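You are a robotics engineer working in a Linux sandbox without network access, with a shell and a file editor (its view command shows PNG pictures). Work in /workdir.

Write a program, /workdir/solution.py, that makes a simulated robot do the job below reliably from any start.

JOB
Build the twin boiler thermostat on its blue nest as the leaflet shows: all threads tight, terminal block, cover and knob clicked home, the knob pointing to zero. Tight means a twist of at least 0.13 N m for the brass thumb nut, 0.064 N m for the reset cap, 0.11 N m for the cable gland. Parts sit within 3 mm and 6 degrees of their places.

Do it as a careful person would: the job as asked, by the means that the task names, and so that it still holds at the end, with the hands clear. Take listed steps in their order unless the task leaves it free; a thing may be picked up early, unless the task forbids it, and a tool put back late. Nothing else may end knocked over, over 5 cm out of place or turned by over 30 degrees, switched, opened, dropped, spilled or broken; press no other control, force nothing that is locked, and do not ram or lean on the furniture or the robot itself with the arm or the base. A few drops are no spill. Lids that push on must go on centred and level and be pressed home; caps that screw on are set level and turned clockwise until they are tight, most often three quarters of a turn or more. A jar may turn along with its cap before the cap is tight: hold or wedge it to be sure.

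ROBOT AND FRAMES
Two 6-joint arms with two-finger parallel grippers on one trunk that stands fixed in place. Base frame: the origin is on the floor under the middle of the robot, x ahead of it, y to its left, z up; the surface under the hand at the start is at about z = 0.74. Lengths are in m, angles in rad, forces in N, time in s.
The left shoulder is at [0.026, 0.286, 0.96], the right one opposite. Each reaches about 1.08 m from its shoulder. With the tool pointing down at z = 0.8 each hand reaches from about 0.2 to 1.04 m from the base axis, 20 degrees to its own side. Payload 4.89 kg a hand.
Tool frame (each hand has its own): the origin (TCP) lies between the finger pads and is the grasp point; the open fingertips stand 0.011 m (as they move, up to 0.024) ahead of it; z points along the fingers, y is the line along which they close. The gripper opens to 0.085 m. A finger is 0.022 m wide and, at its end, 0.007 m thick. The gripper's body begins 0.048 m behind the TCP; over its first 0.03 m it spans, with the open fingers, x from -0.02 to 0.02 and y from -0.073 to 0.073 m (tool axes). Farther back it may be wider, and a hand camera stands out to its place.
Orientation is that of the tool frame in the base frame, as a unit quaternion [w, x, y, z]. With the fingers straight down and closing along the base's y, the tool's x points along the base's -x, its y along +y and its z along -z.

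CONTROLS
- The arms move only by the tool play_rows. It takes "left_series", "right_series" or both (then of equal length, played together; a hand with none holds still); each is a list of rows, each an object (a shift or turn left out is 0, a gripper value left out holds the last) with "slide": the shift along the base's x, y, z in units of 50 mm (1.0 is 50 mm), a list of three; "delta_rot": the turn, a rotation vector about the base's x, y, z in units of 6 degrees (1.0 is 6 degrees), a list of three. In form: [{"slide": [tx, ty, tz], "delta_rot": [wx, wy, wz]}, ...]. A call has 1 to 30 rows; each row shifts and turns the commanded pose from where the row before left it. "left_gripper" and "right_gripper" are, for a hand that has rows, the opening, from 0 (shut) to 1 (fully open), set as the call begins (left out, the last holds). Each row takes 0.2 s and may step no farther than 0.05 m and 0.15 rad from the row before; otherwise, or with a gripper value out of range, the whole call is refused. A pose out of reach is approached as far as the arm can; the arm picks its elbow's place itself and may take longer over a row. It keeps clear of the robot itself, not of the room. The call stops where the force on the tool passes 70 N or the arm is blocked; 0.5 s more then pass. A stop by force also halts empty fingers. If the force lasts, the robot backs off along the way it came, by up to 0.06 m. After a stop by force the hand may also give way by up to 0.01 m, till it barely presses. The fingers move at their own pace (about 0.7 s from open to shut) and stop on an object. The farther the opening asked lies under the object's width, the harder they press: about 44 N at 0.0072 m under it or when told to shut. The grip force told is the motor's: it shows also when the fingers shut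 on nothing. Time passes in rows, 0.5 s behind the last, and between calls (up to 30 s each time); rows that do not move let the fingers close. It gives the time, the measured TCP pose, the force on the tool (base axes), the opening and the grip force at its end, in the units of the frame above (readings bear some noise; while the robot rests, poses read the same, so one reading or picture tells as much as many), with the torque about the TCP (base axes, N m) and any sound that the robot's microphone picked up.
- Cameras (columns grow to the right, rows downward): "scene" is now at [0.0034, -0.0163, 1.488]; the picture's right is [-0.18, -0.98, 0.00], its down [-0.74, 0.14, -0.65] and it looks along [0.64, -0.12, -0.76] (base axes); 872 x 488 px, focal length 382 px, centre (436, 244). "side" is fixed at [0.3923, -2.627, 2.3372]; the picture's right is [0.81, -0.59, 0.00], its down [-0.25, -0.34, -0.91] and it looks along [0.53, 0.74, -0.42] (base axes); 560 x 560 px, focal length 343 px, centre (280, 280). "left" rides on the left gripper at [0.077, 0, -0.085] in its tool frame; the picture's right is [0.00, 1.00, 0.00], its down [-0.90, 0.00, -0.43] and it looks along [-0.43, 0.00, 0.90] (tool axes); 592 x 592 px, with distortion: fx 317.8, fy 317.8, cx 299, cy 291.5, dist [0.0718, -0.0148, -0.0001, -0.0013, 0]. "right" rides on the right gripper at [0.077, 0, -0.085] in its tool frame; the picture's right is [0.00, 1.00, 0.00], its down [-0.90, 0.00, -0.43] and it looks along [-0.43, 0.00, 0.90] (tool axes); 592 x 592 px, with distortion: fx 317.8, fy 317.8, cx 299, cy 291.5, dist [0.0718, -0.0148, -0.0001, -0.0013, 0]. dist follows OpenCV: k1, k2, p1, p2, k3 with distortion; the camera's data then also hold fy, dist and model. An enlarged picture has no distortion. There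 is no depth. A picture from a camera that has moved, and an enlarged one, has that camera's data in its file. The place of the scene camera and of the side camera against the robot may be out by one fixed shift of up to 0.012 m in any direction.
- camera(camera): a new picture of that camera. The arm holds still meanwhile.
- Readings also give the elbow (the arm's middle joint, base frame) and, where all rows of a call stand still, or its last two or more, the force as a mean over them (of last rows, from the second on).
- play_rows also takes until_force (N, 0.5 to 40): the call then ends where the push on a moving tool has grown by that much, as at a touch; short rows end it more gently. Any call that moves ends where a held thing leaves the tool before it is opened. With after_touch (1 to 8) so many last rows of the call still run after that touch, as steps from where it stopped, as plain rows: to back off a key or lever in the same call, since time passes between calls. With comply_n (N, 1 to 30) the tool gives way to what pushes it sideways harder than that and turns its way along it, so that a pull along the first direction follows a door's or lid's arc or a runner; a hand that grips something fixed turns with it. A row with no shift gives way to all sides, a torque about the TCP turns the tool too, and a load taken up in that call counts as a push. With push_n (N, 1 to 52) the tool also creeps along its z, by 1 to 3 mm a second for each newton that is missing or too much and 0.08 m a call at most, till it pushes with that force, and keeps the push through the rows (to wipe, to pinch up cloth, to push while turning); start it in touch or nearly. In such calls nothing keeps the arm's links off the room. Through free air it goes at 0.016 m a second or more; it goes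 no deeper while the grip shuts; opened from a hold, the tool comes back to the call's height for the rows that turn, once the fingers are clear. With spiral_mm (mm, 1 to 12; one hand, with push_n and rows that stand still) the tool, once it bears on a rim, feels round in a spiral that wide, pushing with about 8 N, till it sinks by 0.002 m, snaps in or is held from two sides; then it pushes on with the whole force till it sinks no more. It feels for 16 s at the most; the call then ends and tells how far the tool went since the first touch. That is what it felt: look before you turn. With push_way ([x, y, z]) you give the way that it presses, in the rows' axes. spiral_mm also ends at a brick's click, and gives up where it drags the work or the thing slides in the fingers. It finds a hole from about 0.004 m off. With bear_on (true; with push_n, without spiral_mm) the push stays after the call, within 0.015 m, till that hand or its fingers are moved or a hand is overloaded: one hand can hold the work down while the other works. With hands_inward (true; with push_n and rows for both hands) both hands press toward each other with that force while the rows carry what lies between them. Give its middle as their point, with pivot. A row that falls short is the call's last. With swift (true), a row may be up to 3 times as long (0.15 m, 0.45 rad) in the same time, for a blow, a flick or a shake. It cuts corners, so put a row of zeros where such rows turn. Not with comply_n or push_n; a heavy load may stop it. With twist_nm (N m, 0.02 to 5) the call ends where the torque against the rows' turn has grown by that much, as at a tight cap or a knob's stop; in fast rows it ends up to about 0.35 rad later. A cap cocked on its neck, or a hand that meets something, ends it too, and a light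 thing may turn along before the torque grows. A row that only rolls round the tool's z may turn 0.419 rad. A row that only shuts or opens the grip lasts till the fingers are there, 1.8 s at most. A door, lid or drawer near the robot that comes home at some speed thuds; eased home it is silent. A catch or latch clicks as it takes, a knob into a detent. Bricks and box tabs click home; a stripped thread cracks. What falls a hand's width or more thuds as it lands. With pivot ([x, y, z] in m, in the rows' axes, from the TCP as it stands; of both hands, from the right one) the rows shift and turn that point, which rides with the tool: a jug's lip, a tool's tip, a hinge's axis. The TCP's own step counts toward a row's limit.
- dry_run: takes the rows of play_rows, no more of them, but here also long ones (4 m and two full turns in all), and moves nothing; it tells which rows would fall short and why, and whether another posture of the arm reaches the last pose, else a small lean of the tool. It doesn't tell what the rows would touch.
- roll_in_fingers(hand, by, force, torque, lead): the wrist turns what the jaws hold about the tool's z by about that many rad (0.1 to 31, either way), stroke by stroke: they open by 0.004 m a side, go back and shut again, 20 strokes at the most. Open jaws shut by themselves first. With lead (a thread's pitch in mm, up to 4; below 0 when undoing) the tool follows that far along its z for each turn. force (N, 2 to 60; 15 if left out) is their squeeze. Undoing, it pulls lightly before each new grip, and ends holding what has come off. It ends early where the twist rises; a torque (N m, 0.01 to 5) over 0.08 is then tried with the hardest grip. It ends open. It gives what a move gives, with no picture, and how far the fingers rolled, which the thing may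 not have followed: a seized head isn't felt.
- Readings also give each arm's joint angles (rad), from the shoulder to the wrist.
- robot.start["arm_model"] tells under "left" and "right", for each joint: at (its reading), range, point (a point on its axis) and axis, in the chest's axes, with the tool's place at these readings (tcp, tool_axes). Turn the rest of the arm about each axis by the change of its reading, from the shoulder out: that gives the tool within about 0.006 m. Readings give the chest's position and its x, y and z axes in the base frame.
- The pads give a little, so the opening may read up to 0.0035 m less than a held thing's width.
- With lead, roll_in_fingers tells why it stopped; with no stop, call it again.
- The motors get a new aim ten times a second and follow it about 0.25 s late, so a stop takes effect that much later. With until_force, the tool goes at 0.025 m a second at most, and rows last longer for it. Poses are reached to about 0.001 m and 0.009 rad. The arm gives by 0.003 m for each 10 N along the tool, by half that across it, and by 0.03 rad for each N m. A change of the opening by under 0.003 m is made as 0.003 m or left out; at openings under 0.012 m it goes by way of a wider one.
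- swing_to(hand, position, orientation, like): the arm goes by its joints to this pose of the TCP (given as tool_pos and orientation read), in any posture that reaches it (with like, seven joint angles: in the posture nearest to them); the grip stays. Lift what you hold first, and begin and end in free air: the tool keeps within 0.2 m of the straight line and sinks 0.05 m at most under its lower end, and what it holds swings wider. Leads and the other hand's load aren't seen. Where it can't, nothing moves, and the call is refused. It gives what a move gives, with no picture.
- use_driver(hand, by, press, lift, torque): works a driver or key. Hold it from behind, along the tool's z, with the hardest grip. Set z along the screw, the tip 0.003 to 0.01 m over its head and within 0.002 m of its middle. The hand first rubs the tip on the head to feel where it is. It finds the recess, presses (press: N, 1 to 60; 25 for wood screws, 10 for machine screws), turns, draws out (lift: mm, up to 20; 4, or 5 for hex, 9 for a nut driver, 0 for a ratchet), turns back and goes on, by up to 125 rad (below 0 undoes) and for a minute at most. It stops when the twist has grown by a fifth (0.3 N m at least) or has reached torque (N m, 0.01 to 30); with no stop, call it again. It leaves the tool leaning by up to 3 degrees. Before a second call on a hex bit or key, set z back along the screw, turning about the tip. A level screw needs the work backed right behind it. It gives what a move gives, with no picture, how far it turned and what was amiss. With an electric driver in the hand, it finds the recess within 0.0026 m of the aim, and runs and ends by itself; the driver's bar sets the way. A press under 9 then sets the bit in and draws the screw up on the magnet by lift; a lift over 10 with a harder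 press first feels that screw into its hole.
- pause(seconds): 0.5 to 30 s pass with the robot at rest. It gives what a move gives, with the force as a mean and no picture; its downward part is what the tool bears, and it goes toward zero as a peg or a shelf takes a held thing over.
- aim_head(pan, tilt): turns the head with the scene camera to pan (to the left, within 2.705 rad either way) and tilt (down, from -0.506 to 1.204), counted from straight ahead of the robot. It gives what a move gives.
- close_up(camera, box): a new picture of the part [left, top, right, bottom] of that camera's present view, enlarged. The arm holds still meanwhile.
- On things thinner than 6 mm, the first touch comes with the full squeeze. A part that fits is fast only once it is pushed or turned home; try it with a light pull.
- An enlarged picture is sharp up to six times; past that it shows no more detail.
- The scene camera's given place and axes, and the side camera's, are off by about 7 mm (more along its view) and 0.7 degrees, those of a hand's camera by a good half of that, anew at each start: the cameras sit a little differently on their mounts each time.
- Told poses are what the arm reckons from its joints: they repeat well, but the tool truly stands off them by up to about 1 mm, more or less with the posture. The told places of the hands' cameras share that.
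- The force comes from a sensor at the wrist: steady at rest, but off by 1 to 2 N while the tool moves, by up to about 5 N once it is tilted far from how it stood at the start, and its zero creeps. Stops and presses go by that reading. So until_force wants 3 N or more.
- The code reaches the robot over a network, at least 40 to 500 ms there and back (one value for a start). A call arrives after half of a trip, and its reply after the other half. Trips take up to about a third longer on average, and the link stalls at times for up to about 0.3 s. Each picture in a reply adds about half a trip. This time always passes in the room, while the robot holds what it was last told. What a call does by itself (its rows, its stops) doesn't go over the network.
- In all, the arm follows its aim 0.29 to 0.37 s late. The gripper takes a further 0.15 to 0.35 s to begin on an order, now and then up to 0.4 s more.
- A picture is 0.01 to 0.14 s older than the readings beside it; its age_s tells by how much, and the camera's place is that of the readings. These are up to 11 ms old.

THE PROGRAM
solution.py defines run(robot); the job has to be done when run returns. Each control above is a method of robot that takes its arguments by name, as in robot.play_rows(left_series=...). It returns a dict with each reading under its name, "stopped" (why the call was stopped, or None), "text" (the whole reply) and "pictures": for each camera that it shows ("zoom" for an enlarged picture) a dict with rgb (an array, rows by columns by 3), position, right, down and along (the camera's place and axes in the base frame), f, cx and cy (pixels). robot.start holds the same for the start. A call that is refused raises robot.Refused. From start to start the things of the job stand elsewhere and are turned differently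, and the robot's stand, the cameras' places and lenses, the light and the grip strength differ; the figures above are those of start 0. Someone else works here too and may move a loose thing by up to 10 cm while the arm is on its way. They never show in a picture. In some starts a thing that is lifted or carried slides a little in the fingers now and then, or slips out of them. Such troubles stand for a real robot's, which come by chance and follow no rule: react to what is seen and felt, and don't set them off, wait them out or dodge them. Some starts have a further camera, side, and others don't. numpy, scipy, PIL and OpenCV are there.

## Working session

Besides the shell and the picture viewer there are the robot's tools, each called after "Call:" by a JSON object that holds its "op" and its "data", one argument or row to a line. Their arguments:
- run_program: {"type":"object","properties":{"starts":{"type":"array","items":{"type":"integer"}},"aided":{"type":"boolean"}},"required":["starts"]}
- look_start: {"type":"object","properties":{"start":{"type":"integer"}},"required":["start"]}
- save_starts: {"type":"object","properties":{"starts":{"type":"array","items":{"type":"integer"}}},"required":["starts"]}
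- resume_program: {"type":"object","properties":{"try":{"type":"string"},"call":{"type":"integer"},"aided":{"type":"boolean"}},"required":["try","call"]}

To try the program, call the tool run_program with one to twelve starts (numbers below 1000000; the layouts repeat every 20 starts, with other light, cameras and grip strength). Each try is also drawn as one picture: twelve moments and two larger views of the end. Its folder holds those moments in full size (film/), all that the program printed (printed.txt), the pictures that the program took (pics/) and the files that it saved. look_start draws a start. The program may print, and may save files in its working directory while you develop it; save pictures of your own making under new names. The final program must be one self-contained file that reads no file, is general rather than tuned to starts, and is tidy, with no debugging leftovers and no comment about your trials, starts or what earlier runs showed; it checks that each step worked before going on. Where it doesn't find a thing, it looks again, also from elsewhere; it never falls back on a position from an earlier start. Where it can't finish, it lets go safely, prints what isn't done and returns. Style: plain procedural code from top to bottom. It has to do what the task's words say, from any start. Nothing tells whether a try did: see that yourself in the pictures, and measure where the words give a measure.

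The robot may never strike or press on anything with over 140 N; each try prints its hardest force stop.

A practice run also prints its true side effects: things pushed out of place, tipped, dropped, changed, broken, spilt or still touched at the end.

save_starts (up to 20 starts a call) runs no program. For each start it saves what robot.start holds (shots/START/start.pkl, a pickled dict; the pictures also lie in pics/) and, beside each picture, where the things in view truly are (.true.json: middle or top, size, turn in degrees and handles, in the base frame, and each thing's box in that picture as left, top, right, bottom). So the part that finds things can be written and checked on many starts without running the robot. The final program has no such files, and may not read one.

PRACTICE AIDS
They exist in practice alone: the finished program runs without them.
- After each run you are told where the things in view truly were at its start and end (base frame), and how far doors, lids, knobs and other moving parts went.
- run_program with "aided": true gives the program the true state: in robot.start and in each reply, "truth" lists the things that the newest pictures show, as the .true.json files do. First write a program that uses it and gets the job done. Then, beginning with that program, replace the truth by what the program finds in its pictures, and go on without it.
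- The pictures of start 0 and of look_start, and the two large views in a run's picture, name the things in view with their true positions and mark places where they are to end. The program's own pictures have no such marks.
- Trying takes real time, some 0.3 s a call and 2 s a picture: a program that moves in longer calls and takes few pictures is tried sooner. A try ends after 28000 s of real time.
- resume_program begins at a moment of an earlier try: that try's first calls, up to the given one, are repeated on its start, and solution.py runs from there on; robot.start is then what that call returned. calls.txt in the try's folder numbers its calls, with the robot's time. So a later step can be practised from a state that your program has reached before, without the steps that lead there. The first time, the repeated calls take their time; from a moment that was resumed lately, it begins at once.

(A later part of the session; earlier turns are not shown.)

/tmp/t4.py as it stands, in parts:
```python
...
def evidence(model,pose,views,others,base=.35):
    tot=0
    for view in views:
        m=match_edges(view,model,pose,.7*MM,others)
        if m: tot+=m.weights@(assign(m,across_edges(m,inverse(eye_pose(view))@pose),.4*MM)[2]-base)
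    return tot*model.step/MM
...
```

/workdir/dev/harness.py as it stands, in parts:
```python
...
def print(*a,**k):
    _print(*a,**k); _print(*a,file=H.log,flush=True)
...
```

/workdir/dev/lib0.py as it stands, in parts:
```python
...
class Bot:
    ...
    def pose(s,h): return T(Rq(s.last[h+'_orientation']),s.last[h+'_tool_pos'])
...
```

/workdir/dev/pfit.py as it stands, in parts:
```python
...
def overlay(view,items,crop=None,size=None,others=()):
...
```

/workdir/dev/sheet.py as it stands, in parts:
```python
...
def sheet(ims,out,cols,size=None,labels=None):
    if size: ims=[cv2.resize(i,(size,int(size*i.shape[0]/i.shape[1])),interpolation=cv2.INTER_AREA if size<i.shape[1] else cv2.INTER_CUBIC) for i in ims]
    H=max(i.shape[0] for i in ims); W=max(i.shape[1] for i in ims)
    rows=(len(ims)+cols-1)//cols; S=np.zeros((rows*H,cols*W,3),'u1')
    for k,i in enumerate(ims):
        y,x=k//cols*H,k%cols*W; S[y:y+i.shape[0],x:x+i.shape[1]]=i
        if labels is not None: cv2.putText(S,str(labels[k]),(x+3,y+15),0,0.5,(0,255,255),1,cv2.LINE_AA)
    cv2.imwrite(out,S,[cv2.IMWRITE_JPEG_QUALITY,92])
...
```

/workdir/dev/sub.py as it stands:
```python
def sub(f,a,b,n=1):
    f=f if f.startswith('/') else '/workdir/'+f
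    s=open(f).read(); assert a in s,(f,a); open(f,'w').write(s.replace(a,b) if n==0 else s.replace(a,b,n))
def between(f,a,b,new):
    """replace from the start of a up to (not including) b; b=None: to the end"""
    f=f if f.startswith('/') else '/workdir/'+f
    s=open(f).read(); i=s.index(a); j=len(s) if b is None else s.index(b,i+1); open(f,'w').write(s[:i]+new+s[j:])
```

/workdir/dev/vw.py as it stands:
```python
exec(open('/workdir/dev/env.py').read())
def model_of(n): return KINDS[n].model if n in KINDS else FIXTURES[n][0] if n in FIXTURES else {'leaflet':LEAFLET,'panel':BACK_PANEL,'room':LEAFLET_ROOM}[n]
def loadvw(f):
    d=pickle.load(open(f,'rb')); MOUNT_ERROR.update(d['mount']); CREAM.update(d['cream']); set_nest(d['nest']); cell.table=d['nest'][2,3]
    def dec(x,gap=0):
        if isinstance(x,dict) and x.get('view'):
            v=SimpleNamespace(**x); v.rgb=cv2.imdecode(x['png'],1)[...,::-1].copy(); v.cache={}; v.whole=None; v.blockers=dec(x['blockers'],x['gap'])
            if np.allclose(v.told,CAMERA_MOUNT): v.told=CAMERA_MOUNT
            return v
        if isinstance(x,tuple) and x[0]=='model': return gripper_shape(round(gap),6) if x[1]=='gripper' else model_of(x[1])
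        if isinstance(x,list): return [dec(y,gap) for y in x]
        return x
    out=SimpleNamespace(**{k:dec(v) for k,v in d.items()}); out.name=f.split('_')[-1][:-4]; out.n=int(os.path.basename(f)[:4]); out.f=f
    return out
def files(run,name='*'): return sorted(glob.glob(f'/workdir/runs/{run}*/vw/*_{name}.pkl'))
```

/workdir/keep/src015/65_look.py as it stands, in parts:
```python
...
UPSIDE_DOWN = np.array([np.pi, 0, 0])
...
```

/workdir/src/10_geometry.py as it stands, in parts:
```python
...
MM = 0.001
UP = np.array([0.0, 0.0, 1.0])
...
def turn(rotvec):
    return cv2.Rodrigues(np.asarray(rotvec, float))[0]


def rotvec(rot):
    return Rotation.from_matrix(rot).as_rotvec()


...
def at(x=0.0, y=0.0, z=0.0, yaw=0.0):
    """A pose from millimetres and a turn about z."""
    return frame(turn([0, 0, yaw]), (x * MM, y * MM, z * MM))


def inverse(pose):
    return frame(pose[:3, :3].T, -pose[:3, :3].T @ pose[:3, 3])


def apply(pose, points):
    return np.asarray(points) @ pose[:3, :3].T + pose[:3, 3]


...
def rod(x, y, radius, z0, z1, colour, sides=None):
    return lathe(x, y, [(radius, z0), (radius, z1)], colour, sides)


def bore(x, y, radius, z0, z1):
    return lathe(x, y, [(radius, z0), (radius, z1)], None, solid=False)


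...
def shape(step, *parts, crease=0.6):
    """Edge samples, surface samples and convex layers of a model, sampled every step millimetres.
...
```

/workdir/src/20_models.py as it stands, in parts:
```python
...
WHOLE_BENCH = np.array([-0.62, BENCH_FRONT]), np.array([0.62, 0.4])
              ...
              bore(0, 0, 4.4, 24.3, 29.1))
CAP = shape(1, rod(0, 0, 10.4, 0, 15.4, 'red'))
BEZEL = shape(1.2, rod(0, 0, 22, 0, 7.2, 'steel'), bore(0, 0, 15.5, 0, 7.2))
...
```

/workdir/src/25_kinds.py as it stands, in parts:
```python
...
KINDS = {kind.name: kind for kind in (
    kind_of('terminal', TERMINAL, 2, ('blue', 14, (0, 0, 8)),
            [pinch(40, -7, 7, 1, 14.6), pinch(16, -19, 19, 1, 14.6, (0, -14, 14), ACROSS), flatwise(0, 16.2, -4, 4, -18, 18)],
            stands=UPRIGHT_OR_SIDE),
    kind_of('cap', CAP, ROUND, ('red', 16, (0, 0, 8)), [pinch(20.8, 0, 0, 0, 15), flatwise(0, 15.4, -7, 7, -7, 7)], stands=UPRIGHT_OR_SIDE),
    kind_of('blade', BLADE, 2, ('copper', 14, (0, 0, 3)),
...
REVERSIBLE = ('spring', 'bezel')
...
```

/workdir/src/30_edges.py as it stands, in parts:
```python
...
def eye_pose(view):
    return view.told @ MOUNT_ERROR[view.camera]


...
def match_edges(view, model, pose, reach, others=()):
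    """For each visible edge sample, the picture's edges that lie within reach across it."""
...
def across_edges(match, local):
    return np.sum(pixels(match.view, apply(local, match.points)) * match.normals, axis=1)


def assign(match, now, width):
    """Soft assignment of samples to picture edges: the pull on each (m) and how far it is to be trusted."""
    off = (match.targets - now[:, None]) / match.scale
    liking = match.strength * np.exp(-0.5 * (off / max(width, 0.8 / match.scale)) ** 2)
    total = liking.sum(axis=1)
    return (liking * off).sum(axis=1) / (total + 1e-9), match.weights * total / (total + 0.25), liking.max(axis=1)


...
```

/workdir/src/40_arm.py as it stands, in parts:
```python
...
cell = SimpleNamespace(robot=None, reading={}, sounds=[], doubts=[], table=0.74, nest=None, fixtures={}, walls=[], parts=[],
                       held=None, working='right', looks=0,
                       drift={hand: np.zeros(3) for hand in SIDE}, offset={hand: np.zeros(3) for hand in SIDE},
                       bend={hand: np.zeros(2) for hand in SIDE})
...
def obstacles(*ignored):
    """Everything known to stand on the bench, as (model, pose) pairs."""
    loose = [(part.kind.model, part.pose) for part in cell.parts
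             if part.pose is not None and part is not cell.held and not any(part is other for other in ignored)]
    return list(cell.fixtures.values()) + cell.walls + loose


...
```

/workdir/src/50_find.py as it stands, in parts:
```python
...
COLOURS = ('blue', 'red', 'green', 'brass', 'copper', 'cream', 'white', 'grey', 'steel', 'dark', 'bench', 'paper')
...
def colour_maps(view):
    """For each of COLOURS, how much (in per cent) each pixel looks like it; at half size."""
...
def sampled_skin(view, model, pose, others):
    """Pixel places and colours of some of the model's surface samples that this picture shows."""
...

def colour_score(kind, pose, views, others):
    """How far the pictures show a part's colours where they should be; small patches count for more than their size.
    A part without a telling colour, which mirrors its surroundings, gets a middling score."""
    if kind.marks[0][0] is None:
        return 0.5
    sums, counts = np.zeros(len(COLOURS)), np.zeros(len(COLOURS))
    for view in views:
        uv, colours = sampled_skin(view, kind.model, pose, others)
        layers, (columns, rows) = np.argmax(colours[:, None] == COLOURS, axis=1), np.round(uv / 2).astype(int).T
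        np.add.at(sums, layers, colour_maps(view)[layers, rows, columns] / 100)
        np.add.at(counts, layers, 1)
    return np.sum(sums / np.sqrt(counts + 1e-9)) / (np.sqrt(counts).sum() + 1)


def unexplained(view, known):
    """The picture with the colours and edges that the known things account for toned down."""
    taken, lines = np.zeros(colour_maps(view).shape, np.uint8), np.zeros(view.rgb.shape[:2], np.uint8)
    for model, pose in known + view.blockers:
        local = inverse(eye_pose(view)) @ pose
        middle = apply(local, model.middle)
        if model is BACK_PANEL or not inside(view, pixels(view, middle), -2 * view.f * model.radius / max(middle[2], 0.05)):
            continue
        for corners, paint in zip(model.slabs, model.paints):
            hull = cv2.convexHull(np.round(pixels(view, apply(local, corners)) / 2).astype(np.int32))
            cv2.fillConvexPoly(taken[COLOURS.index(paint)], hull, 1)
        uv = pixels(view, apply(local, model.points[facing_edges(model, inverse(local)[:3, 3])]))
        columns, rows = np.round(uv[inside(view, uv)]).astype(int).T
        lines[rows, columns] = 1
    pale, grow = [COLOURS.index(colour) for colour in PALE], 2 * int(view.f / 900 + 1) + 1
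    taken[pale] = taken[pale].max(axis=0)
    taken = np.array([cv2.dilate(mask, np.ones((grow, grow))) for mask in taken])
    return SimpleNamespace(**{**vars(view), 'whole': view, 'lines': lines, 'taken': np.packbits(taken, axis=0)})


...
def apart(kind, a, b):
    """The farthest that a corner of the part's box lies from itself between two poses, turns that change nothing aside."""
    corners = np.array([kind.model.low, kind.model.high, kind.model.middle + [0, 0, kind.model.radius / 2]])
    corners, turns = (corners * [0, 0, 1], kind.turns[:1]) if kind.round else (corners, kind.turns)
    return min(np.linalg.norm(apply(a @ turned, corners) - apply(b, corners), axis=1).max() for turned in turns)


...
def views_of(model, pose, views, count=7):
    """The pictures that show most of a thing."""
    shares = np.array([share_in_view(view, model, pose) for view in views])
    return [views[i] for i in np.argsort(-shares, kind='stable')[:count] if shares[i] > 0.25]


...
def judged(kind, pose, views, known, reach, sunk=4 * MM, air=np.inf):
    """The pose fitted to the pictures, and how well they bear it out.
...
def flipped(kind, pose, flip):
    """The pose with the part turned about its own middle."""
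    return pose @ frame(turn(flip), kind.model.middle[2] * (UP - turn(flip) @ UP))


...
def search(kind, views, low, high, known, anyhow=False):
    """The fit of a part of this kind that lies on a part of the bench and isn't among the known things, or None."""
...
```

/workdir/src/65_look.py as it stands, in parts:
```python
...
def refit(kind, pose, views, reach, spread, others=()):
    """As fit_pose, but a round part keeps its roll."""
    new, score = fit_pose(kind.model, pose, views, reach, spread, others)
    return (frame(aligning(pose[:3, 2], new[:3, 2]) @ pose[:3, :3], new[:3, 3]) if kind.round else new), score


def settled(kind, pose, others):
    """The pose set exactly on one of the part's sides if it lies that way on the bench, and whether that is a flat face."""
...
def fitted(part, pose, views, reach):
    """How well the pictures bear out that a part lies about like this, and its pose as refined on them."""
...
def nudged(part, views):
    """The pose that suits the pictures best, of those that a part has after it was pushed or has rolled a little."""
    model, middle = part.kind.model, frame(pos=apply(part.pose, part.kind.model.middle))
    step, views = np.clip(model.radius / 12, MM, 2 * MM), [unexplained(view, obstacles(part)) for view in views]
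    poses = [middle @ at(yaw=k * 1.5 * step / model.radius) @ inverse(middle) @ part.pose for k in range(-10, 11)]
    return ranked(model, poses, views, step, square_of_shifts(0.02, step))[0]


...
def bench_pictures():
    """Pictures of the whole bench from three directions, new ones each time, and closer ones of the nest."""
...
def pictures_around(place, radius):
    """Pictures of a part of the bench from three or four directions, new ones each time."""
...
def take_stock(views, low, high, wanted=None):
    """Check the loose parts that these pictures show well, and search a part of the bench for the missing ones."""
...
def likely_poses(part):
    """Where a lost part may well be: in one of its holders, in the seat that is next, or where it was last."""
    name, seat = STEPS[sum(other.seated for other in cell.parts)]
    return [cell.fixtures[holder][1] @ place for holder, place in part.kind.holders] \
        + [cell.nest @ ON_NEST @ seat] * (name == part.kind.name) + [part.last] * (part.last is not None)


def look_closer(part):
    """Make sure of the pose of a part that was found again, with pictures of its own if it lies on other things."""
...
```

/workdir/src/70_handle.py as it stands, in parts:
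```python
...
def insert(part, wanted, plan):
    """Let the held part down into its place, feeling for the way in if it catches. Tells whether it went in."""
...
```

```bash
cd /workdir && export OMP_NUM_THREADS=1 OPENBLAS_NUM_THREADS=1 && python3 - <<'E'
import sys; sys.path.insert(0,'dev')
from sub import *
sub('src/20_models.py',"""CAP = shape(1, rod(0, 0, 10.4, 0, 15.4, 'red'))""","""CAP = shape(1, rod(0, 0, 10.4, 0, 15.4, 'red'), bore(0, 0, 6.9, 0, 2))""")
E
python3 /tmp/t4.py cover 016,023 60;python3 /tmp/t4.py nut 016,023 8; python3 /tmp/t4.py cap 016,023 8
cat > /tmp/t5.py <<'E'
exec(open('/tmp/t4.py').read().split('name=sys')[0])
for f in files('01[78]','lab'):
    d=loadvw(f); kind=KINDS[d.kind]
    if d.kind=='gland': continue
    print(d.kind,d.pose[2,:3].round(1))
    for vs in [[v] for v in d.views]+[d.views[:4]]:
        e=[]
        for fl in (0,180):
            p=flipped(kind,d.pose,np.radians([fl,0,0])); p,flat=settled(kind,p,list(cell.fixtures.values()))
            p,s=refit(kind,p,vs,3*MM,[.002,.002,.0001 if flat else .001,.002 if flat else .02,.002 if flat else .02,.03],[])
            e.append((evidence(kind.model,p,vs,[]),s))
        e=np.array(e); print('   ',e[:,0].round(),e[:,1].round(2))
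E
python3 /tmp/t5.py
```

```text
('016_start56', 560) [-0.  1.  0.] z 29 ev [  36.   36. -254. -254.] share [0.39 0.39 0.07 0.07]
('016_start56', 568) [-0.  1.  0.] z 29 ev [   8.    8. -275. -275.] share [0.36 0.36 0.05 0.05]
('016_start56', 576) [-0.  1. -0.] z 29 ev [  67.   67. -257. -257.] share [0.42 0.42 0.07 0.07]
('016_start56', 579) [-0.  1.  0.] z 29 ev [  60.   60. -206. -206.] share [0.36 0.36 0.05 0.05]
('016_start56', 593) [1. 0. 0.] z 88 ev [ 257.  257. -189. -189.] share [0.63 0.63 0.14 0.14]
('016_start57', 557) [ 0.  1. -0.] z 29 ev [ 479.  475. -139. -139.] share [0.84 0.84 0.21 0.21]
('016_start57', 560) [-0.  1. -0.] z 29 ev [ 375.  375. -116. -116.] share [0.77 0.77 0.16 0.16]
('016_start57', 574) [1. 0. 0.] z 88 ev [ 311.  303. -164. -164.] share [0.67 0.66 0.19 0.19]
('016_start59', 560) [ 0. -1. -0.] z 29 ev [ 482.  489. -150. -149.] share [0.84 0.85 0.2  0.2 ]
('016_start59', 563) [ 0. -1.  0.] z 29 ev [ 383.  382. -104. -103.] share [0.77 0.77 0.16 0.16]
('016_start59', 577) [ 1.  0. -0.] z 88 ev [ 401.  406. -140. -140.] share [0.76 0.77 0.21 0.21]
('016_start59', 579) [1. 0. 0.] z 88 ev [ 206.  306. -140. -130.] share [0.55 0.65 0.22 0.23]
('016_start60', 760) [-0.  1. -0.] z 29 ev [ 350.  350. -103. -103.] share [0.74 0.74 0.24 0.24]
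('016_start60', 763) [-0.  1. -0.] z 29 ev [ 192.  192. -119. -119.] share [0.56 0.56 0.2  0.2 ]
('016_start60', 777) [ 1.  0. -0.] z 88 ev [365. 365. -69. -69.] share [0.75 0.75 0.27 0.27]
('016_start61', 611) [-0.  1. -0.] z 29 ev [ 261.  261. -106. -106.] share [0.64 0.64 0.23 0.23]
('016_start61', 614) [ 0.  1. -0.] z 29 ev [ 140.  140. -102. -102.] share [0.51 0.51 0.22 0.22]
('016_start61', 628) [-1.  0.  0.] z 88 ev [343. 343. -95. -95.] share [0.73 0.73 0.25 0.25]
('016_start62', 700) [0. 1. 0.] z 29 ev [ 503.  492. -128. -128.] share [0.85 0.84 0.22 0.22]
('016_start62', 703) [ 0.  1. -0.] z 29 ev [ 351.  351. -120. -120.] share [0.74 0.74 0.15 0.15]
('016_start62', 717) [ 1. -0. -0.] z 88 ev [ 259.  254. -177. -177.] share [0.6  0.6  0.18 0.18]
('016_start63', 711) [-0.  1. -0.] z 29 ev [ 422.  420. -172. -172.] share [0.86 0.86 0.15 0.15]
('016_start63', 714) [-0.  1. -0.] z 29 ev [ 329.  329. -111. -111.] share [0.69 0.69 0.15 0.15]
('016_start63', 728) [1. 0. 0.] z 88 ev [ 353.  351. -193. -195.] share [0.71 0.71 0.16 0.16]
('016_start63', 821) [-1. -0. -0.] z 88 ev [ 300.  318. -110. -121.] share [0.6  0.63 0.25 0.24]
('016_start63', 823) [-1.  0.  0.] z 88 ev [ 128.  294. -115. -121.] share [0.48 0.65 0.26 0.26]
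('023_start72', 483) [ 0.  1. -0.] z 29 ev [ 450.  445. -185. -185.] share [0.81 0.8  0.17 0.17]
('023_start72', 486) [ 0.  1. -0.] z 29 ev [ 347.  347. -118. -119.] share [0.73 0.73 0.15 0.15]
('023_start72', 500) [-1.  0.  0.] z 88 ev [ 288.  284. -184. -183.] share [0.64 0.64 0.17 0.17]
('023_start72', 563) [-0.  1.  0.] z 29 ev [ 215.  215. -104. -104.] share [0.59 0.59 0.23 0.23]
('023_start72', 566) [-0.  1.  0.] z 29 ev [142. 142. -72. -72.] share [0.5  0.5  0.25 0.25]
('023_start72', 580) [ 1.  0. -0.] z 88 ev [369. 369. -86. -86.] share [0.76 0.76 0.25 0.25]
('023_start72', 599) [-0.  0.  1.] z 0 ev [  96.   58. -132. -134.] share [0.44 0.41 0.22 0.22]
('023_start73', 554) [-0.  1. -0.] z 29 ev [ 451.  447. -163. -163.] share [0.89 0.89 0.16 0.15]
('023_start73', 557) [-0.  1. -0.] z 29 ev [346. 346. -98. -98.] share [0.71 0.71 0.16 0.16]
('023_start73', 571) [ 1. -0.  0.] z 88 ev [ 301.  303. -253. -253.] share [0.66 0.66 0.1  0.1 ]
('023_start74', 556) [-0.  1. -0.] z 29 ev [ 479.  475. -144. -145.] share [0.84 0.84 0.2  0.2 ]
('023_start74', 559) [-0.  1. -0.] z 29 ev [ 345.  345. -103. -102.] share [0.71 0.71 0.15 0.15]
('023_start74', 573) [ 1.  0. -0.] z 88 ev [ 129.  131. -235. -235.] share [0.48 0.48 0.11 0.11]
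('023_start75', 524) [ 0.  1. -0.] z 29 ev [ 462.  455. -142. -142.] share [0.83 0.82 0.2  0.2 ]
('023_start75', 527) [ 0.  1. -0.] z 29 ev [ 345.  345. -111. -111.] share [0.72 0.72 0.15 0.15]
('023_start75', 541) [-1.  0.  0.] z 88 ev [ 280.  273. -159. -159.] share [0.65 0.64 0.19 0.19]
('023_start76', 653) [0. 1. 0.] z 29 ev [ 187.  187. -140. -140.] share [0.56 0.56 0.19 0.19]
('023_start76', 656) [-0.  1.  0.] z 29 ev [  97.   97. -132. -132.] share [0.46 0.46 0.19 0.19]
('023_start76', 670) [1. 0. 0.] z 88 ev [ 333.  333. -109. -109.] share [0.72 0.72 0.23 0.23]
('023_start77', 769) [-0.  1. -0.] z 29 ev [ 482.  479. -141. -141.] share [0.85 0.84 0.21 0.21]
('023_start77', 772) [-0.  1.  0.] z 29 ev [ 355.  355. -117. -116.] share [0.74 0.74 0.16 0.16]
('023_start77', 786) [ 1.  0. -0.] z 88 ev [ 262.  262. -213. -214.] share [0.62 0.62 0.14 0.14]
('023_start77', 791) [ 1.  0. -0.] z 88 ev [219. 175. -50. -50.] share [0.56 0.5  0.22 0.22]
('023_start77', 805) [-0.  0.  1.] z 0 ev [ 161.  104. -125. -117.] share [0.51 0.45 0.23 0.24]
152 [ -0.169   3.725 139.165 168.192]
98 [17.853 20.738 23.509 28.422]
54 [12.928 13.647 14.059 14.531]
cap [ 0. -0. -1.]
    [72. 51.] [0.83 0.83]
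    [73. 52.] [0.84 0.83]
    [70. 53.] [0.82 0.84]
    [71. 54.] [0.82 0.84]
    [76. 56.] [0.85 0.86]
    [74. 52.] [0.85 0.84]
    [72. 55.] [0.83 0.85]
    [275. 200.] [0.81 0.81]
nut [0.1 0.  1. ]
    [61. 39.] [0.78 0.54]
    [60. 39.] [0.79 0.54]
    [57. 36.] [0.78 0.53]
    [59. 40.] [0.78 0.54]
    [55. 34.] [0.76 0.51]
    [50. 26.] [0.76 0.48]
    [229.  65.] [0.77 0.43]
nut [-0.  0.  1.]
    [55. 92.] [0.74 0.79]
    [60. 96.] [0.79 0.81]
    [52. 90.] [0.74 0.81]
    [53. 89.] [0.74 0.78]
    [40. 60.] [0.67 0.68]
    [54. 89.] [0.75 0.78]
    [45. 79.] [0.71 0.78]
    [ 90. 330.] [0.51 0.75]
```

```bash
cd /workdir && export OMP_NUM_THREADS=1 OPENBLAS_NUM_THREADS=1 && python3 - <<'E'
import sys; sys.path.insert(0,'dev')
from sub import *
between('src/25_kinds.py',"UNDERSIDES = ","\n# The leaflet","""
# Turns (degrees) that leave a part's outline as it is, so that only its details tell them apart.
ALIKE = {'terminal': [(0, roll, 0) for roll in (90, 180, 270)], 'blade': [(180, 0, 0)], 'nut': [(180, 0, 0)], 'cap': [(180, 0, 0)],
         'knob': [way for yaw in range(0, 360, 4) for way in ((0, 0, yaw), turn(UP * np.radians(yaw / 2)) @ (180, 0, 0))]}
""")
between('src/65_look.py','def right_way_up','def in_sight','''def best_alike(kind, pose, views, others):
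    """Of the poses in which a part has this same outline, the one whose details the pictures bear out best."""
    poses = [flipped(kind, pose, np.radians(flip)) for flip in ALIKE.get(kind.name, ())]
    poses = sorted(poses, key=lambda other: -evidence(kind.model, other, views, others))[:3]
    poses = [refit(kind, other, views, 1.4 * MM, [0.002, 0.002, 0.0003, 0.01, 0.01, 0.03], others)[0] for other in poses]
    return max([pose, *poses], key=lambda other: evidence(kind.model, other, views, others) + 6 * len(views) * (other is pose))


def relocate(part, views, reach, least, roam=False):
    """Fit a part to new pictures where it was last seen; with roam, also flipped or a little way off. Tells whether it is there."""
    kind, (best, pose) = part.kind, fitted(part, part.pose, views, reach)
    flips = [*kind.flips[1:] * (not kind.round), *[UPSIDE_DOWN] * (part.tumbled and kind.name not in (*REVERSIBLE, *ALIKE))]
    guesses = [flipped(kind, part.pose, flip) for flip in flips if flip.any()] if roam else []
    for guess in guesses + ([nudged(part, views)] if roam and best < 0.62 else []):
        score, other = fitted(part, guess, views, reach)
        if score - 0.07 > best:
            best, pose = score - 0.07, other
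    other = best_alike(kind, pose, views, obstacles(part)) if roam and best > 0.25 else pose
    if other is not pose:
        best, pose = fitted(part, other, views, 1.4 * MM)
    if best > least:
        part.pose = pose
    return best > least


''')
open('src/30_edges.py','a').write('''

def evidence(model, pose, views, others):
    """How much more (mm) of a model's edges the pictures bear out in this pose than chance would."""
    matches = filter(None, [match_edges(view, model, pose, 0.7 * MM, others) for view in views])
    return sum(m.weights @ (assign(m, across_edges(m, inverse(eye_pose(m.view)) @ pose), 0.4 * MM)[2] - 0.35) for m in matches) * model.step / MM
''')
between('src/65_look.py','def look_closer','def sight_nest','''def look_closer(part, views):
    """Make sure of the pose of a part that was found again, with pictures of its own if it lies on other things."""
    kind, others = part.kind, obstacles(part)
    if apply(part.pose, kind.model.corners)[:, 2].min() > cell.table + 0.02:
        views = pictures_around(apply(part.pose, kind.model.middle), max(kind.model.radius, 0.05))
        fit = judged(kind, part.pose, views, others, 5 * MM)
        part.pose = fit.pose if fit.score and fit.edges > 0.33 else part.pose
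    part.pose = settled(kind, best_alike(kind, part.pose, views_of(kind.model, part.pose, views, 4), others), others)[0]


def look_for(part):
    """Look again for a part, however it lies: around where it was last, then over the whole bench."""
    kind, fits = part.kind, []
    for doubt, radius in zip((0, 0.04, 0.08), (0.13, 0.24, None) if part.last is not None and part.misses < 4 else (None,)):
        if radius:
            middle = apply(inverse(cell.nest) @ part.last, kind.model.middle)[:2]
            views = pictures_around(apply(cell.nest, [*middle, 0.07 if np.all(np.abs(middle) < (0.14, 0.08)) else 0.02]), radius)
            low, high = np.maximum(middle - radius, WHOLE_BENCH[0]), np.minimum(middle + radius, WHOLE_BENCH[1])
        else:
            views, (low, high) = bench_pictures(), WHOLE_BENCH
        take_stock(views, low, high, part)
        for pose in likely_poses(part):
            fit = len(views_of(kind.model, pose, views)) > 1 and judged(kind, pose, views, obstacles(), 4 * MM, np.inf)
            fits += [(fit.score - doubt, fit, views)] if fit and fit.score and fit.edges > 0.42 else []
        for anyhow in (False, True):
            if not any(fit.edges > 0.62 for _, fit, _ in fits) or part.tumbled:
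                fit = search(kind, views, low, high, obstacles(), anyhow)
                fits += [(fit.score - doubt - (0.05 if part.tumbled else 0.12) * anyhow, fit, views)] if fit else []
        if any(fit.edges > 0.47 or fit.score > 0.75 for _, fit, _ in fits):
            break
    part.last = None
    if fits:
        _, fit, views = max(fits, key=lambda entry: entry[0])
        part.pose = fit.pose
        look_closer(part, views)


''')
E
grep -n "UNDERSIDES\|right_way_up" src/*.py dev/harness.py
cat > /tmp/t6.py <<'E'
exec(open('/workdir/dev/vw.py').read())
name=sys.argv[1]; kind=KINDS[name]; seen=set(); T=[]; ims=[]
for f in [f for r in sys.argv[2].split(',') for f in files(r,name)]:
    n=(f.split('/')[-3],int(os.path.basename(f)[:4]))
    if n in seen: continue
    seen.add(n)
    d=loadvw(f)
    if d.ride or len(d.views)>1: continue
    t=time.time(); p=best_alike(kind,d.new,d.views,d.others); T.append(time.time()-t)
    if p is not d.new:
        print(n,d.new[2,:3].round(1),np.degrees(rotvec((inverse(d.new)@p)[:3,:3])).round(),round(evidence(kind.model,d.new,d.views,d.others)),round(evidence(kind.model,p,d.views,d.others)))
        ims.append(overlay(d.views[0],[(kind.model,p)],1.1,300,rad=10))
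print(len(T),np.mean(T))
if ims: sheet(ims[:30],'/workdir/view/s.jpg',6,300)
E
for k in terminal blade nut cap knob; do python3 /tmp/t6.py $k 016,023; done
```

```text
('023_start76', 419) [-0. -0. -1.] [  -0. -180.    0.] 34 131
('023_start76', 422) [ 0.  0. -1.] [  -0. -180.   -0.] 10 103
('023_start76', 436) [-1.  0. -0.] [  -0. -180.    1.] 29 119
('023_start76', 439) [-1.  0. -0.] [  0. 180.   0.] 8 98
77 0.11583283659699675
('016_start60', 446) [0. 0. 1.] [180.  -1.   0.] -103 -76
130 0.04379787078270545
98 0.03156617466284304
54 0.030778655299433955
('016_start62', 951) [ 1.  -0.1  0. ] [  1.   1. -88.] 19 46
('016_start62', 953) [ 1. -0. -0.] [ -0.  -0. -13.] 44 84
('016_start62', 956) [ 1.  -0.1  0. ] [ -0.   0. -20.] 32 79
('016_start62', 970) [ 0. -0.  1.] [  0.  -0. -22.] 31 85
('023_start75', 753) [ 1.   0.2 -0. ] [ 0. -0. 20.] 33 86
('023_start75', 755) [ 1.   0.2 -0. ] [ 0. -0. 24.] 48 81
('023_start75', 758) [1.  0.2 0. ] [ 0.  0. 24.] 53 82
('023_start75', 772) [0. 0. 1.] [-0. -0. 27.] 28 83
('023_start75', 791) [ 1.   0.2 -0. ] [ 0. -0. 20.] 33 83
('023_start75', 793) [ 1.   0.2 -0. ] [ 0. -0. 24.] 48 80
('023_start75', 796) [ 1.   0.2 -0. ] [-0.  0. 23.] 60 85
('023_start75', 810) [ 0. -0.  1.] [-0. -0. 29.] 41 85
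('023_start75', 829) [ 1.  -0.1 -0. ] [ 1. -0.  4.] 37 84
('023_start75', 905) [ 1.  -0.2 -0. ] [ -0.  -0. -23.] 40 79
('023_start75', 907) [ 1.  -0.2 -0. ] [ -0.   0. -24.] 53 72
('023_start75', 910) [ 1.  -0.2 -0. ] [ -0.  -0. -56.] 39 83
('023_start75', 924) [ 0. -0.  1.] [ -0.  -0. -11.] 54 86
('023_start75', 943) [ 1.   0.2 -0. ] [ 0. -0.  9.] 52 77
('023_start75', 947) [ 1.  0. -0.] [-0. -0.  0.] 77 84
('023_start75', 950) [1.  0.2 0. ] [0. 0. 9.] 52 73
('023_start75', 983) [ 1.   0.1 -0. ] [ 0. -0. 20.] 32 85
('023_start75', 985) [ 1.   0.1 -0. ] [ 0.  0. 13.] 55 83
('023_start75', 988) [1.  0.2 0. ] [ 0. -0. 23.] 50 82
('023_start75', 1060) [ 1.   0.2 -0. ] [  0.   0. -64.] 61 68
('023_start75', 1062) [ 1.   0.1 -0. ] [  0.   0. -60.] 55 67
('023_start75', 1065) [1.  0.1 0. ] [  0.   0. -60.] 69 80
('023_start75', 1098) [ 1.   0.1 -0. ] [ 0. -0. 20.] 30 82
('023_start75', 1100) [ 1.   0.2 -0. ] [ 0. -0. 24.] 48 81
('023_start75', 1103) [1.  0.1 0. ] [ 0.  0. 13.] 66 88
('023_start75', 1119) [-0.  0. -1.] [   0.    0. -119.] 62 75
('023_start75', 1121) [-0.  0. -1.] [   0.    0. -119.] 56 70
('023_start75', 1124) [ 0. -0. -1.] [   0.    0. -120.] 41 60
('023_start75', 1138) [-1.  0.  0.] [ -0.  -0. 120.] 39 51
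('023_start75', 1140) [-1. -0.  0.] [-0.  0. 60.] 32 59
122 1.1250636753488759
```

View /workdir/view/s.jpg

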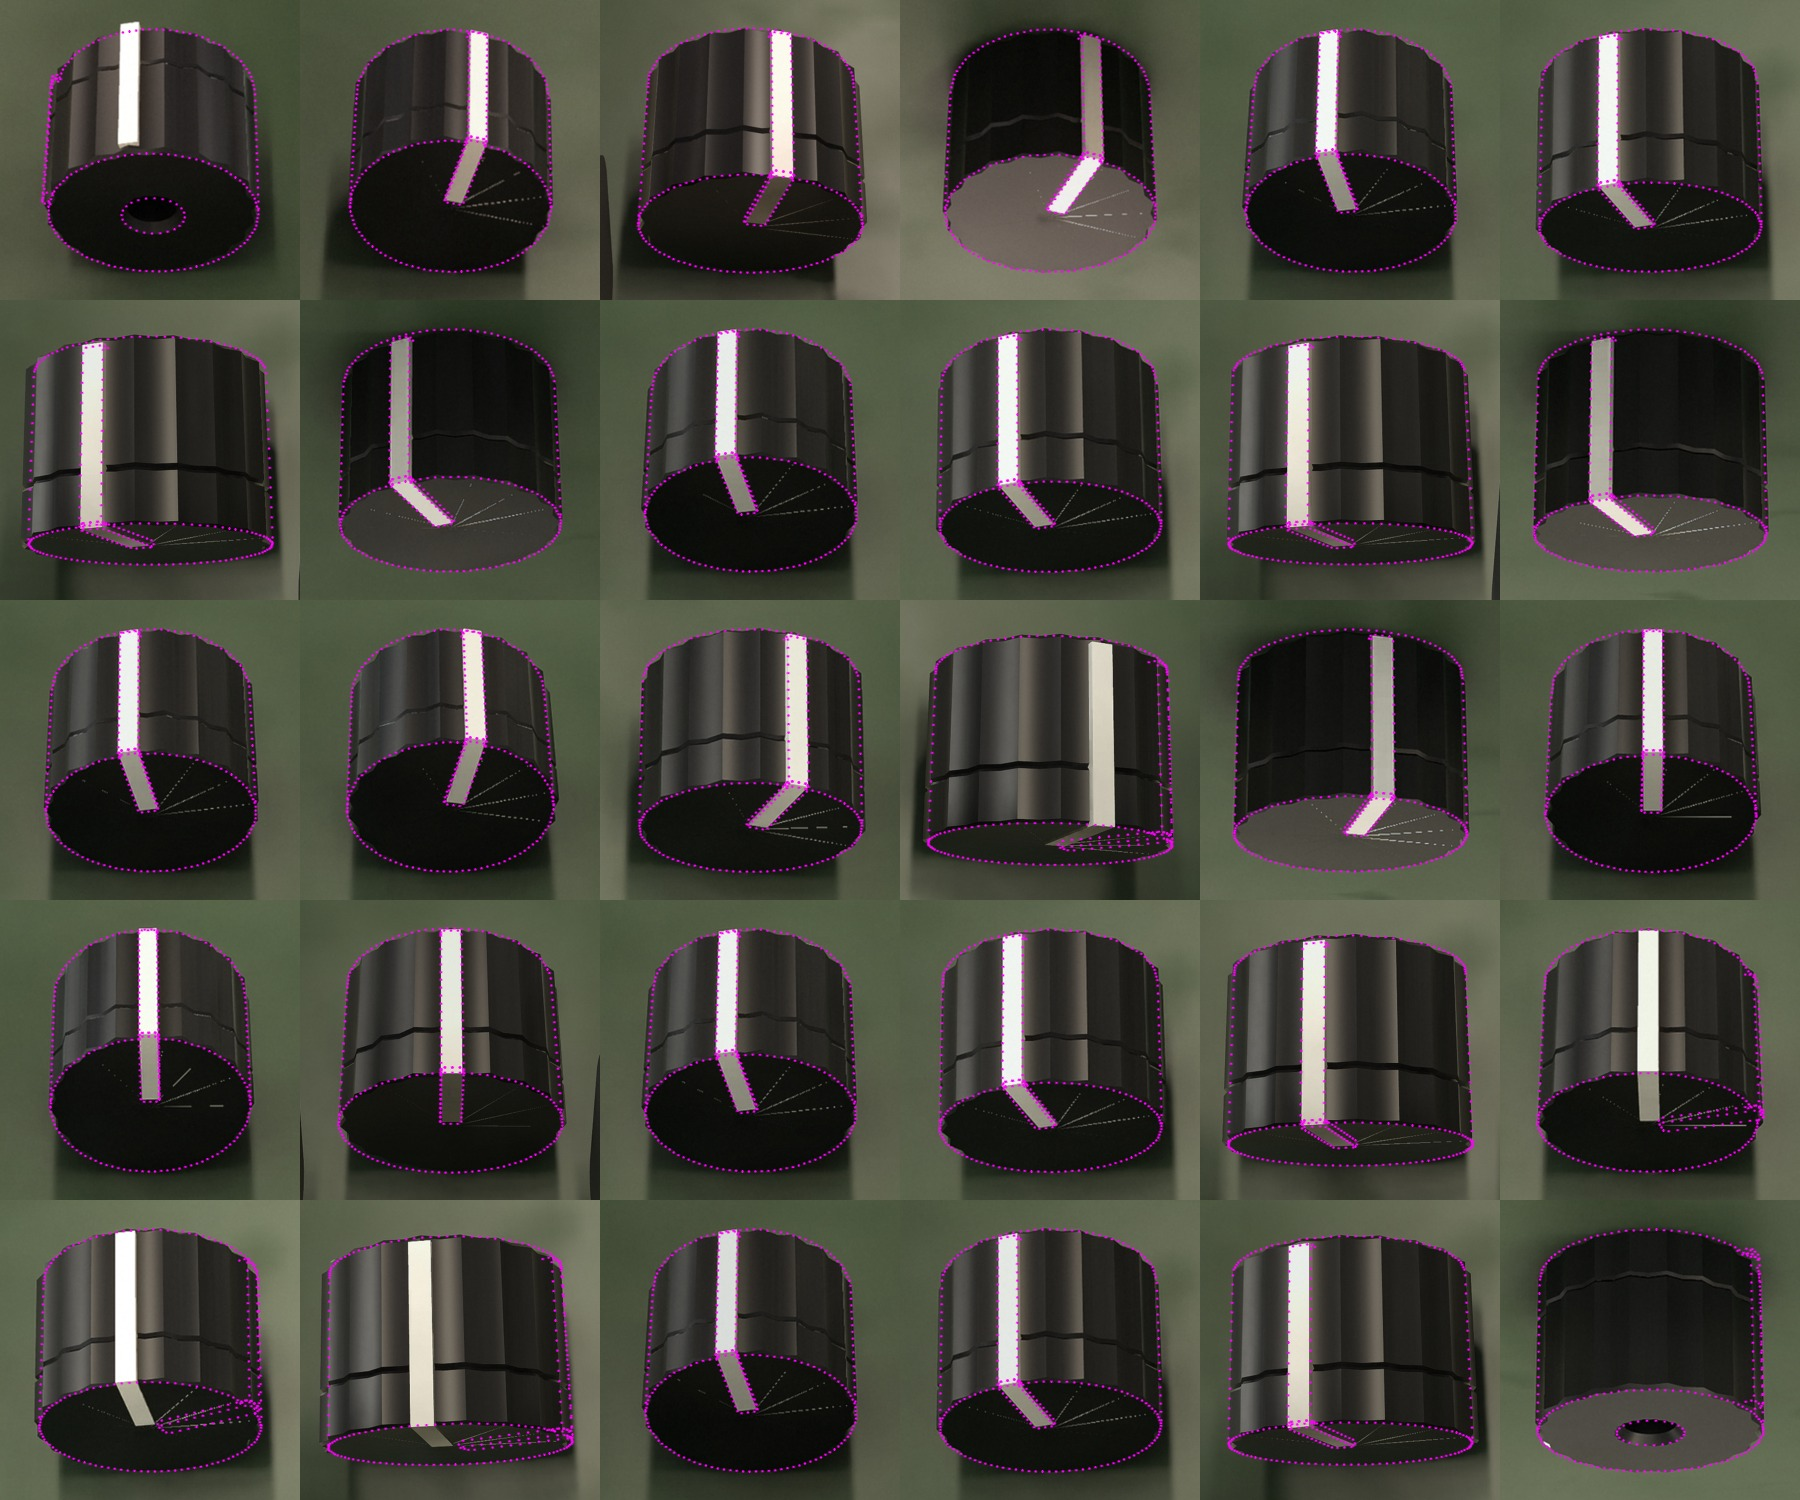

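```bash
cd /workdir && export OMP_NUM_THREADS=1 OPENBLAS_NUM_THREADS=1 && python3 - <<'E'
import sys; sys.path.insert(0,'dev')
from sub import *
between('src/30_edges.py','\n\ndef evidence',None,'')
between('src/50_find.py','def colour_score','def unexplained','''def colour_matches(view, model, pose, others):
    """For some of the model's surface samples that this picture shows, their places in COLOURS and how much they look like that."""
    uv, colours = sampled_skin(view, model, pose, others)
    layers, (columns, rows) = np.argmax(colours[:, None] == COLOURS, axis=1), np.round(uv / 2).astype(int).T
    return layers, colour_maps(view)[layers, rows, columns] / 100


def colour_score(kind, pose, views, others):
    """How far the pictures show a part's colours where they should be; small patches count for more than their size.
    A part without a telling colour, which mirrors its surroundings, gets a middling score."""
    if kind.marks[0][0] is None:
        return 0.5
    sums, counts = np.zeros(len(COLOURS)), np.zeros(len(COLOURS))
    for view in views:
        layers, likeness = colour_matches(view, kind.model, pose, others)
        np.add.at(sums, layers, likeness)
        np.add.at(counts, layers, 1)
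    return np.sum(sums / np.sqrt(counts + 1e-9)) / (np.sqrt(counts).sum() + 1)


def evidence(model, pose, views, others):
    """What speaks for a pose in a picture, on average: the length (mm) of edge borne out beyond chance, and the colours."""
    total = 0.0
    for view in views:
        match, likeness = match_edges(view, model, pose, 0.7 * MM, others), colour_matches(view, model, pose, others)[1]
        if match:
            borne_out = assign(match, across_edges(match, inverse(eye_pose(view)) @ pose), 0.4 * MM)[2]
            total += match.weights @ (borne_out - 0.35) * model.step / MM + 250 * likeness.sum() / (len(likeness) + 10)
    return total / max(len(views), 1)


''')
sub('src/65_look.py',"+ 6 * len(views) * (other is pose))","+ 6 * (other is pose))")
sub('src/25_kinds.py',"range(0, 360, 4)","range(0, 360, 5)")
E
for k in terminal blade nut cap knob; do python3 /tmp/t6.py $k 016,023; done
cat > /tmp/t7.py <<'E'
exec(open('/workdir/dev/vw.py').read())
name=sys.argv[1]; kind=KINDS[name]; seen=set(); R=[]
for f in [f for r in sys.argv[2].split(',') for f in files(r,name)]:
    n=(f.split('/')[-3],int(os.path.basename(f)[:4]))
    if n in seen: continue
    seen.add(n)
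    d=loadvw(f)
    if d.ride or len(d.views)>1: continue
    e=[evidence(kind.model,refit(kind,flipped(kind,d.new,np.radians(fl)),d.views,1.4*MM,[0.002, 0.002, 0.0003, 0.01, 0.01, 0.03],d.others)[0],d.views,d.others) for fl in [(0,0,0),*ALIKE[name][:3]]]
    R.append(e[0]-max(e[1:]))
print(name,np.sort(R)[:8].round(),np.median(R))
E
for k in terminal blade nut cap; do python3 /tmp/t7.py $k 016,023; done; sed -i 's/e.append((evidence(kind.model,p,vs,\[\]),s))/e.append((evidence(kind.model,p,vs,[]),s))/; s#^exec.*#exec(open("/workdir/dev/vw.py").read())#' /tmp/t5.py; python3 /tmp/t5.py
```

```text
('023_start76', 419) [-0. -0. -1.] [  -0. -180.    0.] 219 322
('023_start76', 422) [ 0.  0. -1.] [  -0. -180.   -0.] 204 301
('023_start76', 436) [-1.  0. -0.] [  -0. -180.    1.] 212 312
('023_start76', 439) [-1.  0. -0.] [  0. 180.   0.] 199 317
77 0.1500181315781234
('016_start60', 446) [0. 0. 1.] [180.  -1.   0.] -103 -76
130 0.04992427642528827
98 0.036147674735711545
54 0.03429681283456308
('016_start62', 951) [ 1.  -0.1  0. ] [   0.    1. -135.] 95 135
('016_start62', 953) [ 1. -0. -0.] [ -0.  -0. -14.] 150 202
('016_start62', 956) [ 1.  -0.1  0. ] [ -0.   0. -20.] 118 175
('016_start62', 970) [ 0. -0.  1.] [  0.  -0. -22.] 56 136
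('023_start75', 753) [ 1.   0.2 -0. ] [ 0. -0. 20.] 128 205
('023_start75', 755) [ 1.   0.2 -0. ] [ 0.  0. 21.] 108 169
('023_start75', 758) [1.  0.2 0. ] [ 0.  0. 25.] 153 208
('023_start75', 772) [0. 0. 1.] [-0. -0. 26.] 131 206
('023_start75', 791) [ 1.   0.2 -0. ] [ 0. -0. 20.] 125 200
('023_start75', 793) [ 1.   0.2 -0. ] [ 0.  0. 21.] 109 172
('023_start75', 796) [ 1.   0.2 -0. ] [-0.  0. 24.] 157 214
('023_start75', 810) [ 0. -0.  1.] [-0. -0. 30.] 121 178
('023_start75', 829) [ 1.  -0.1 -0. ] [ 0. -0.  5.] 150 204
('023_start75', 905) [ 1.  -0.2 -0. ] [ -1.  -0. -20.] 147 203
('023_start75', 907) [ 1.  -0.2 -0. ] [ -0.   0. -20.] 120 170
('023_start75', 910) [ 1.  -0.2 -0. ] [ -0.   0. -20.] 154 228
('023_start75', 924) [ 0. -0.  1.] [ -0.  -0. -10.] 134 181
('023_start75', 943) [ 1.   0.2 -0. ] [ 0. -0. 10.] 150 193
('023_start75', 947) [ 1.  0. -0.] [-0. -0.  0.] 194 202
('023_start75', 950) [1.  0.2 0. ] [ 0.  0. 10.] 116 149
('023_start75', 983) [ 1.   0.1 -0. ] [ 0. -0. 20.] 130 216
('023_start75', 985) [ 1.   0.1 -0. ] [ 0.  0. 15.] 126 169
('023_start75', 988) [1.  0.2 0. ] [ 0.  0. 24.] 148 217
('023_start75', 1060) [ 1.   0.2 -0. ] [ 0. -0. 10.] 139 171
('023_start75', 1062) [ 1.   0.1 -0. ] [ 0.  0. 10.] 124 162
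('023_start75', 1065) [1.  0.1 0. ] [ 0.  0. 10.] 182 209
('023_start75', 1098) [ 1.   0.1 -0. ] [ 0. -0. 20.] 126 195
('023_start75', 1100) [ 1.   0.2 -0. ] [ 0.  0. 21.] 114 175
('023_start75', 1103) [1.  0.1 0. ] [ 0.  0. 14.] 169 220
('023_start75', 1119) [-0.  0. -1.] [ 0. -0. 70.] 169 176
('023_start75', 1121) [-0.  0. -1.] [ 0. -0. 70.] 166 177
('023_start75', 1124) [ 0. -0. -1.] [ 0. -0. 60.] 202 210
('023_start75', 1138) [-1.  0.  0.] [ 0. -1. 70.] 128 147
('023_start75', 1140) [-1. -0.  0.] [-0.  0. 60.] 178 220
('023_start76', 903) [0. 0. 1.] [ 0. -0.  1.] 232 240
122 1.0557400379024569
terminal [-115. -101.  -98.  -86.   41.   61.   61.   68.] 98.95524726227558
blade [-29.  61.  68.  69.  71.  72.  77.  84.] 134.33422743079663
nut [14. 15. 16. 17. 17. 17. 17. 18.] 26.30505476115799
cap [ 8. 10. 10. 10. 10. 11. 11. 11.] 15.1907239899312
cap [ 0. -0. -1.]
    [309. 283.] [0.83 0.83]
    [314. 288.] [0.84 0.83]
    [306. 290.] [0.82 0.84]
    [308. 294.] [0.82 0.84]
    [310. 294.] [0.85 0.86]
    [312. 288.] [0.85 0.84]
    [311. 293.] [0.83 0.85]
    [305. 285.] [0.81 0.81]
nut [0.1 0.  1. ]
    [300. 281.] [0.78 0.54]
    [131. 100.] [0.79 0.54]
    [298. 272.] [0.78 0.53]
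    [298. 273.] [0.78 0.54]
    [126.  95.] [0.76 0.51]
    [285. 263.] [0.76 0.48]
    [254. 208.] [0.77 0.43]
nut [-0.  0.  1.]
    [289. 328.] [0.74 0.79]
    [295. 334.] [0.79 0.81]
    [272. 318.] [0.74 0.81]
    [285. 323.] [0.74 0.78]
    [273. 294.] [0.67 0.68]
    [291. 330.] [0.75 0.78]
    [176. 203.] [0.71 0.78]
    [251. 315.] [0.51 0.75]
```

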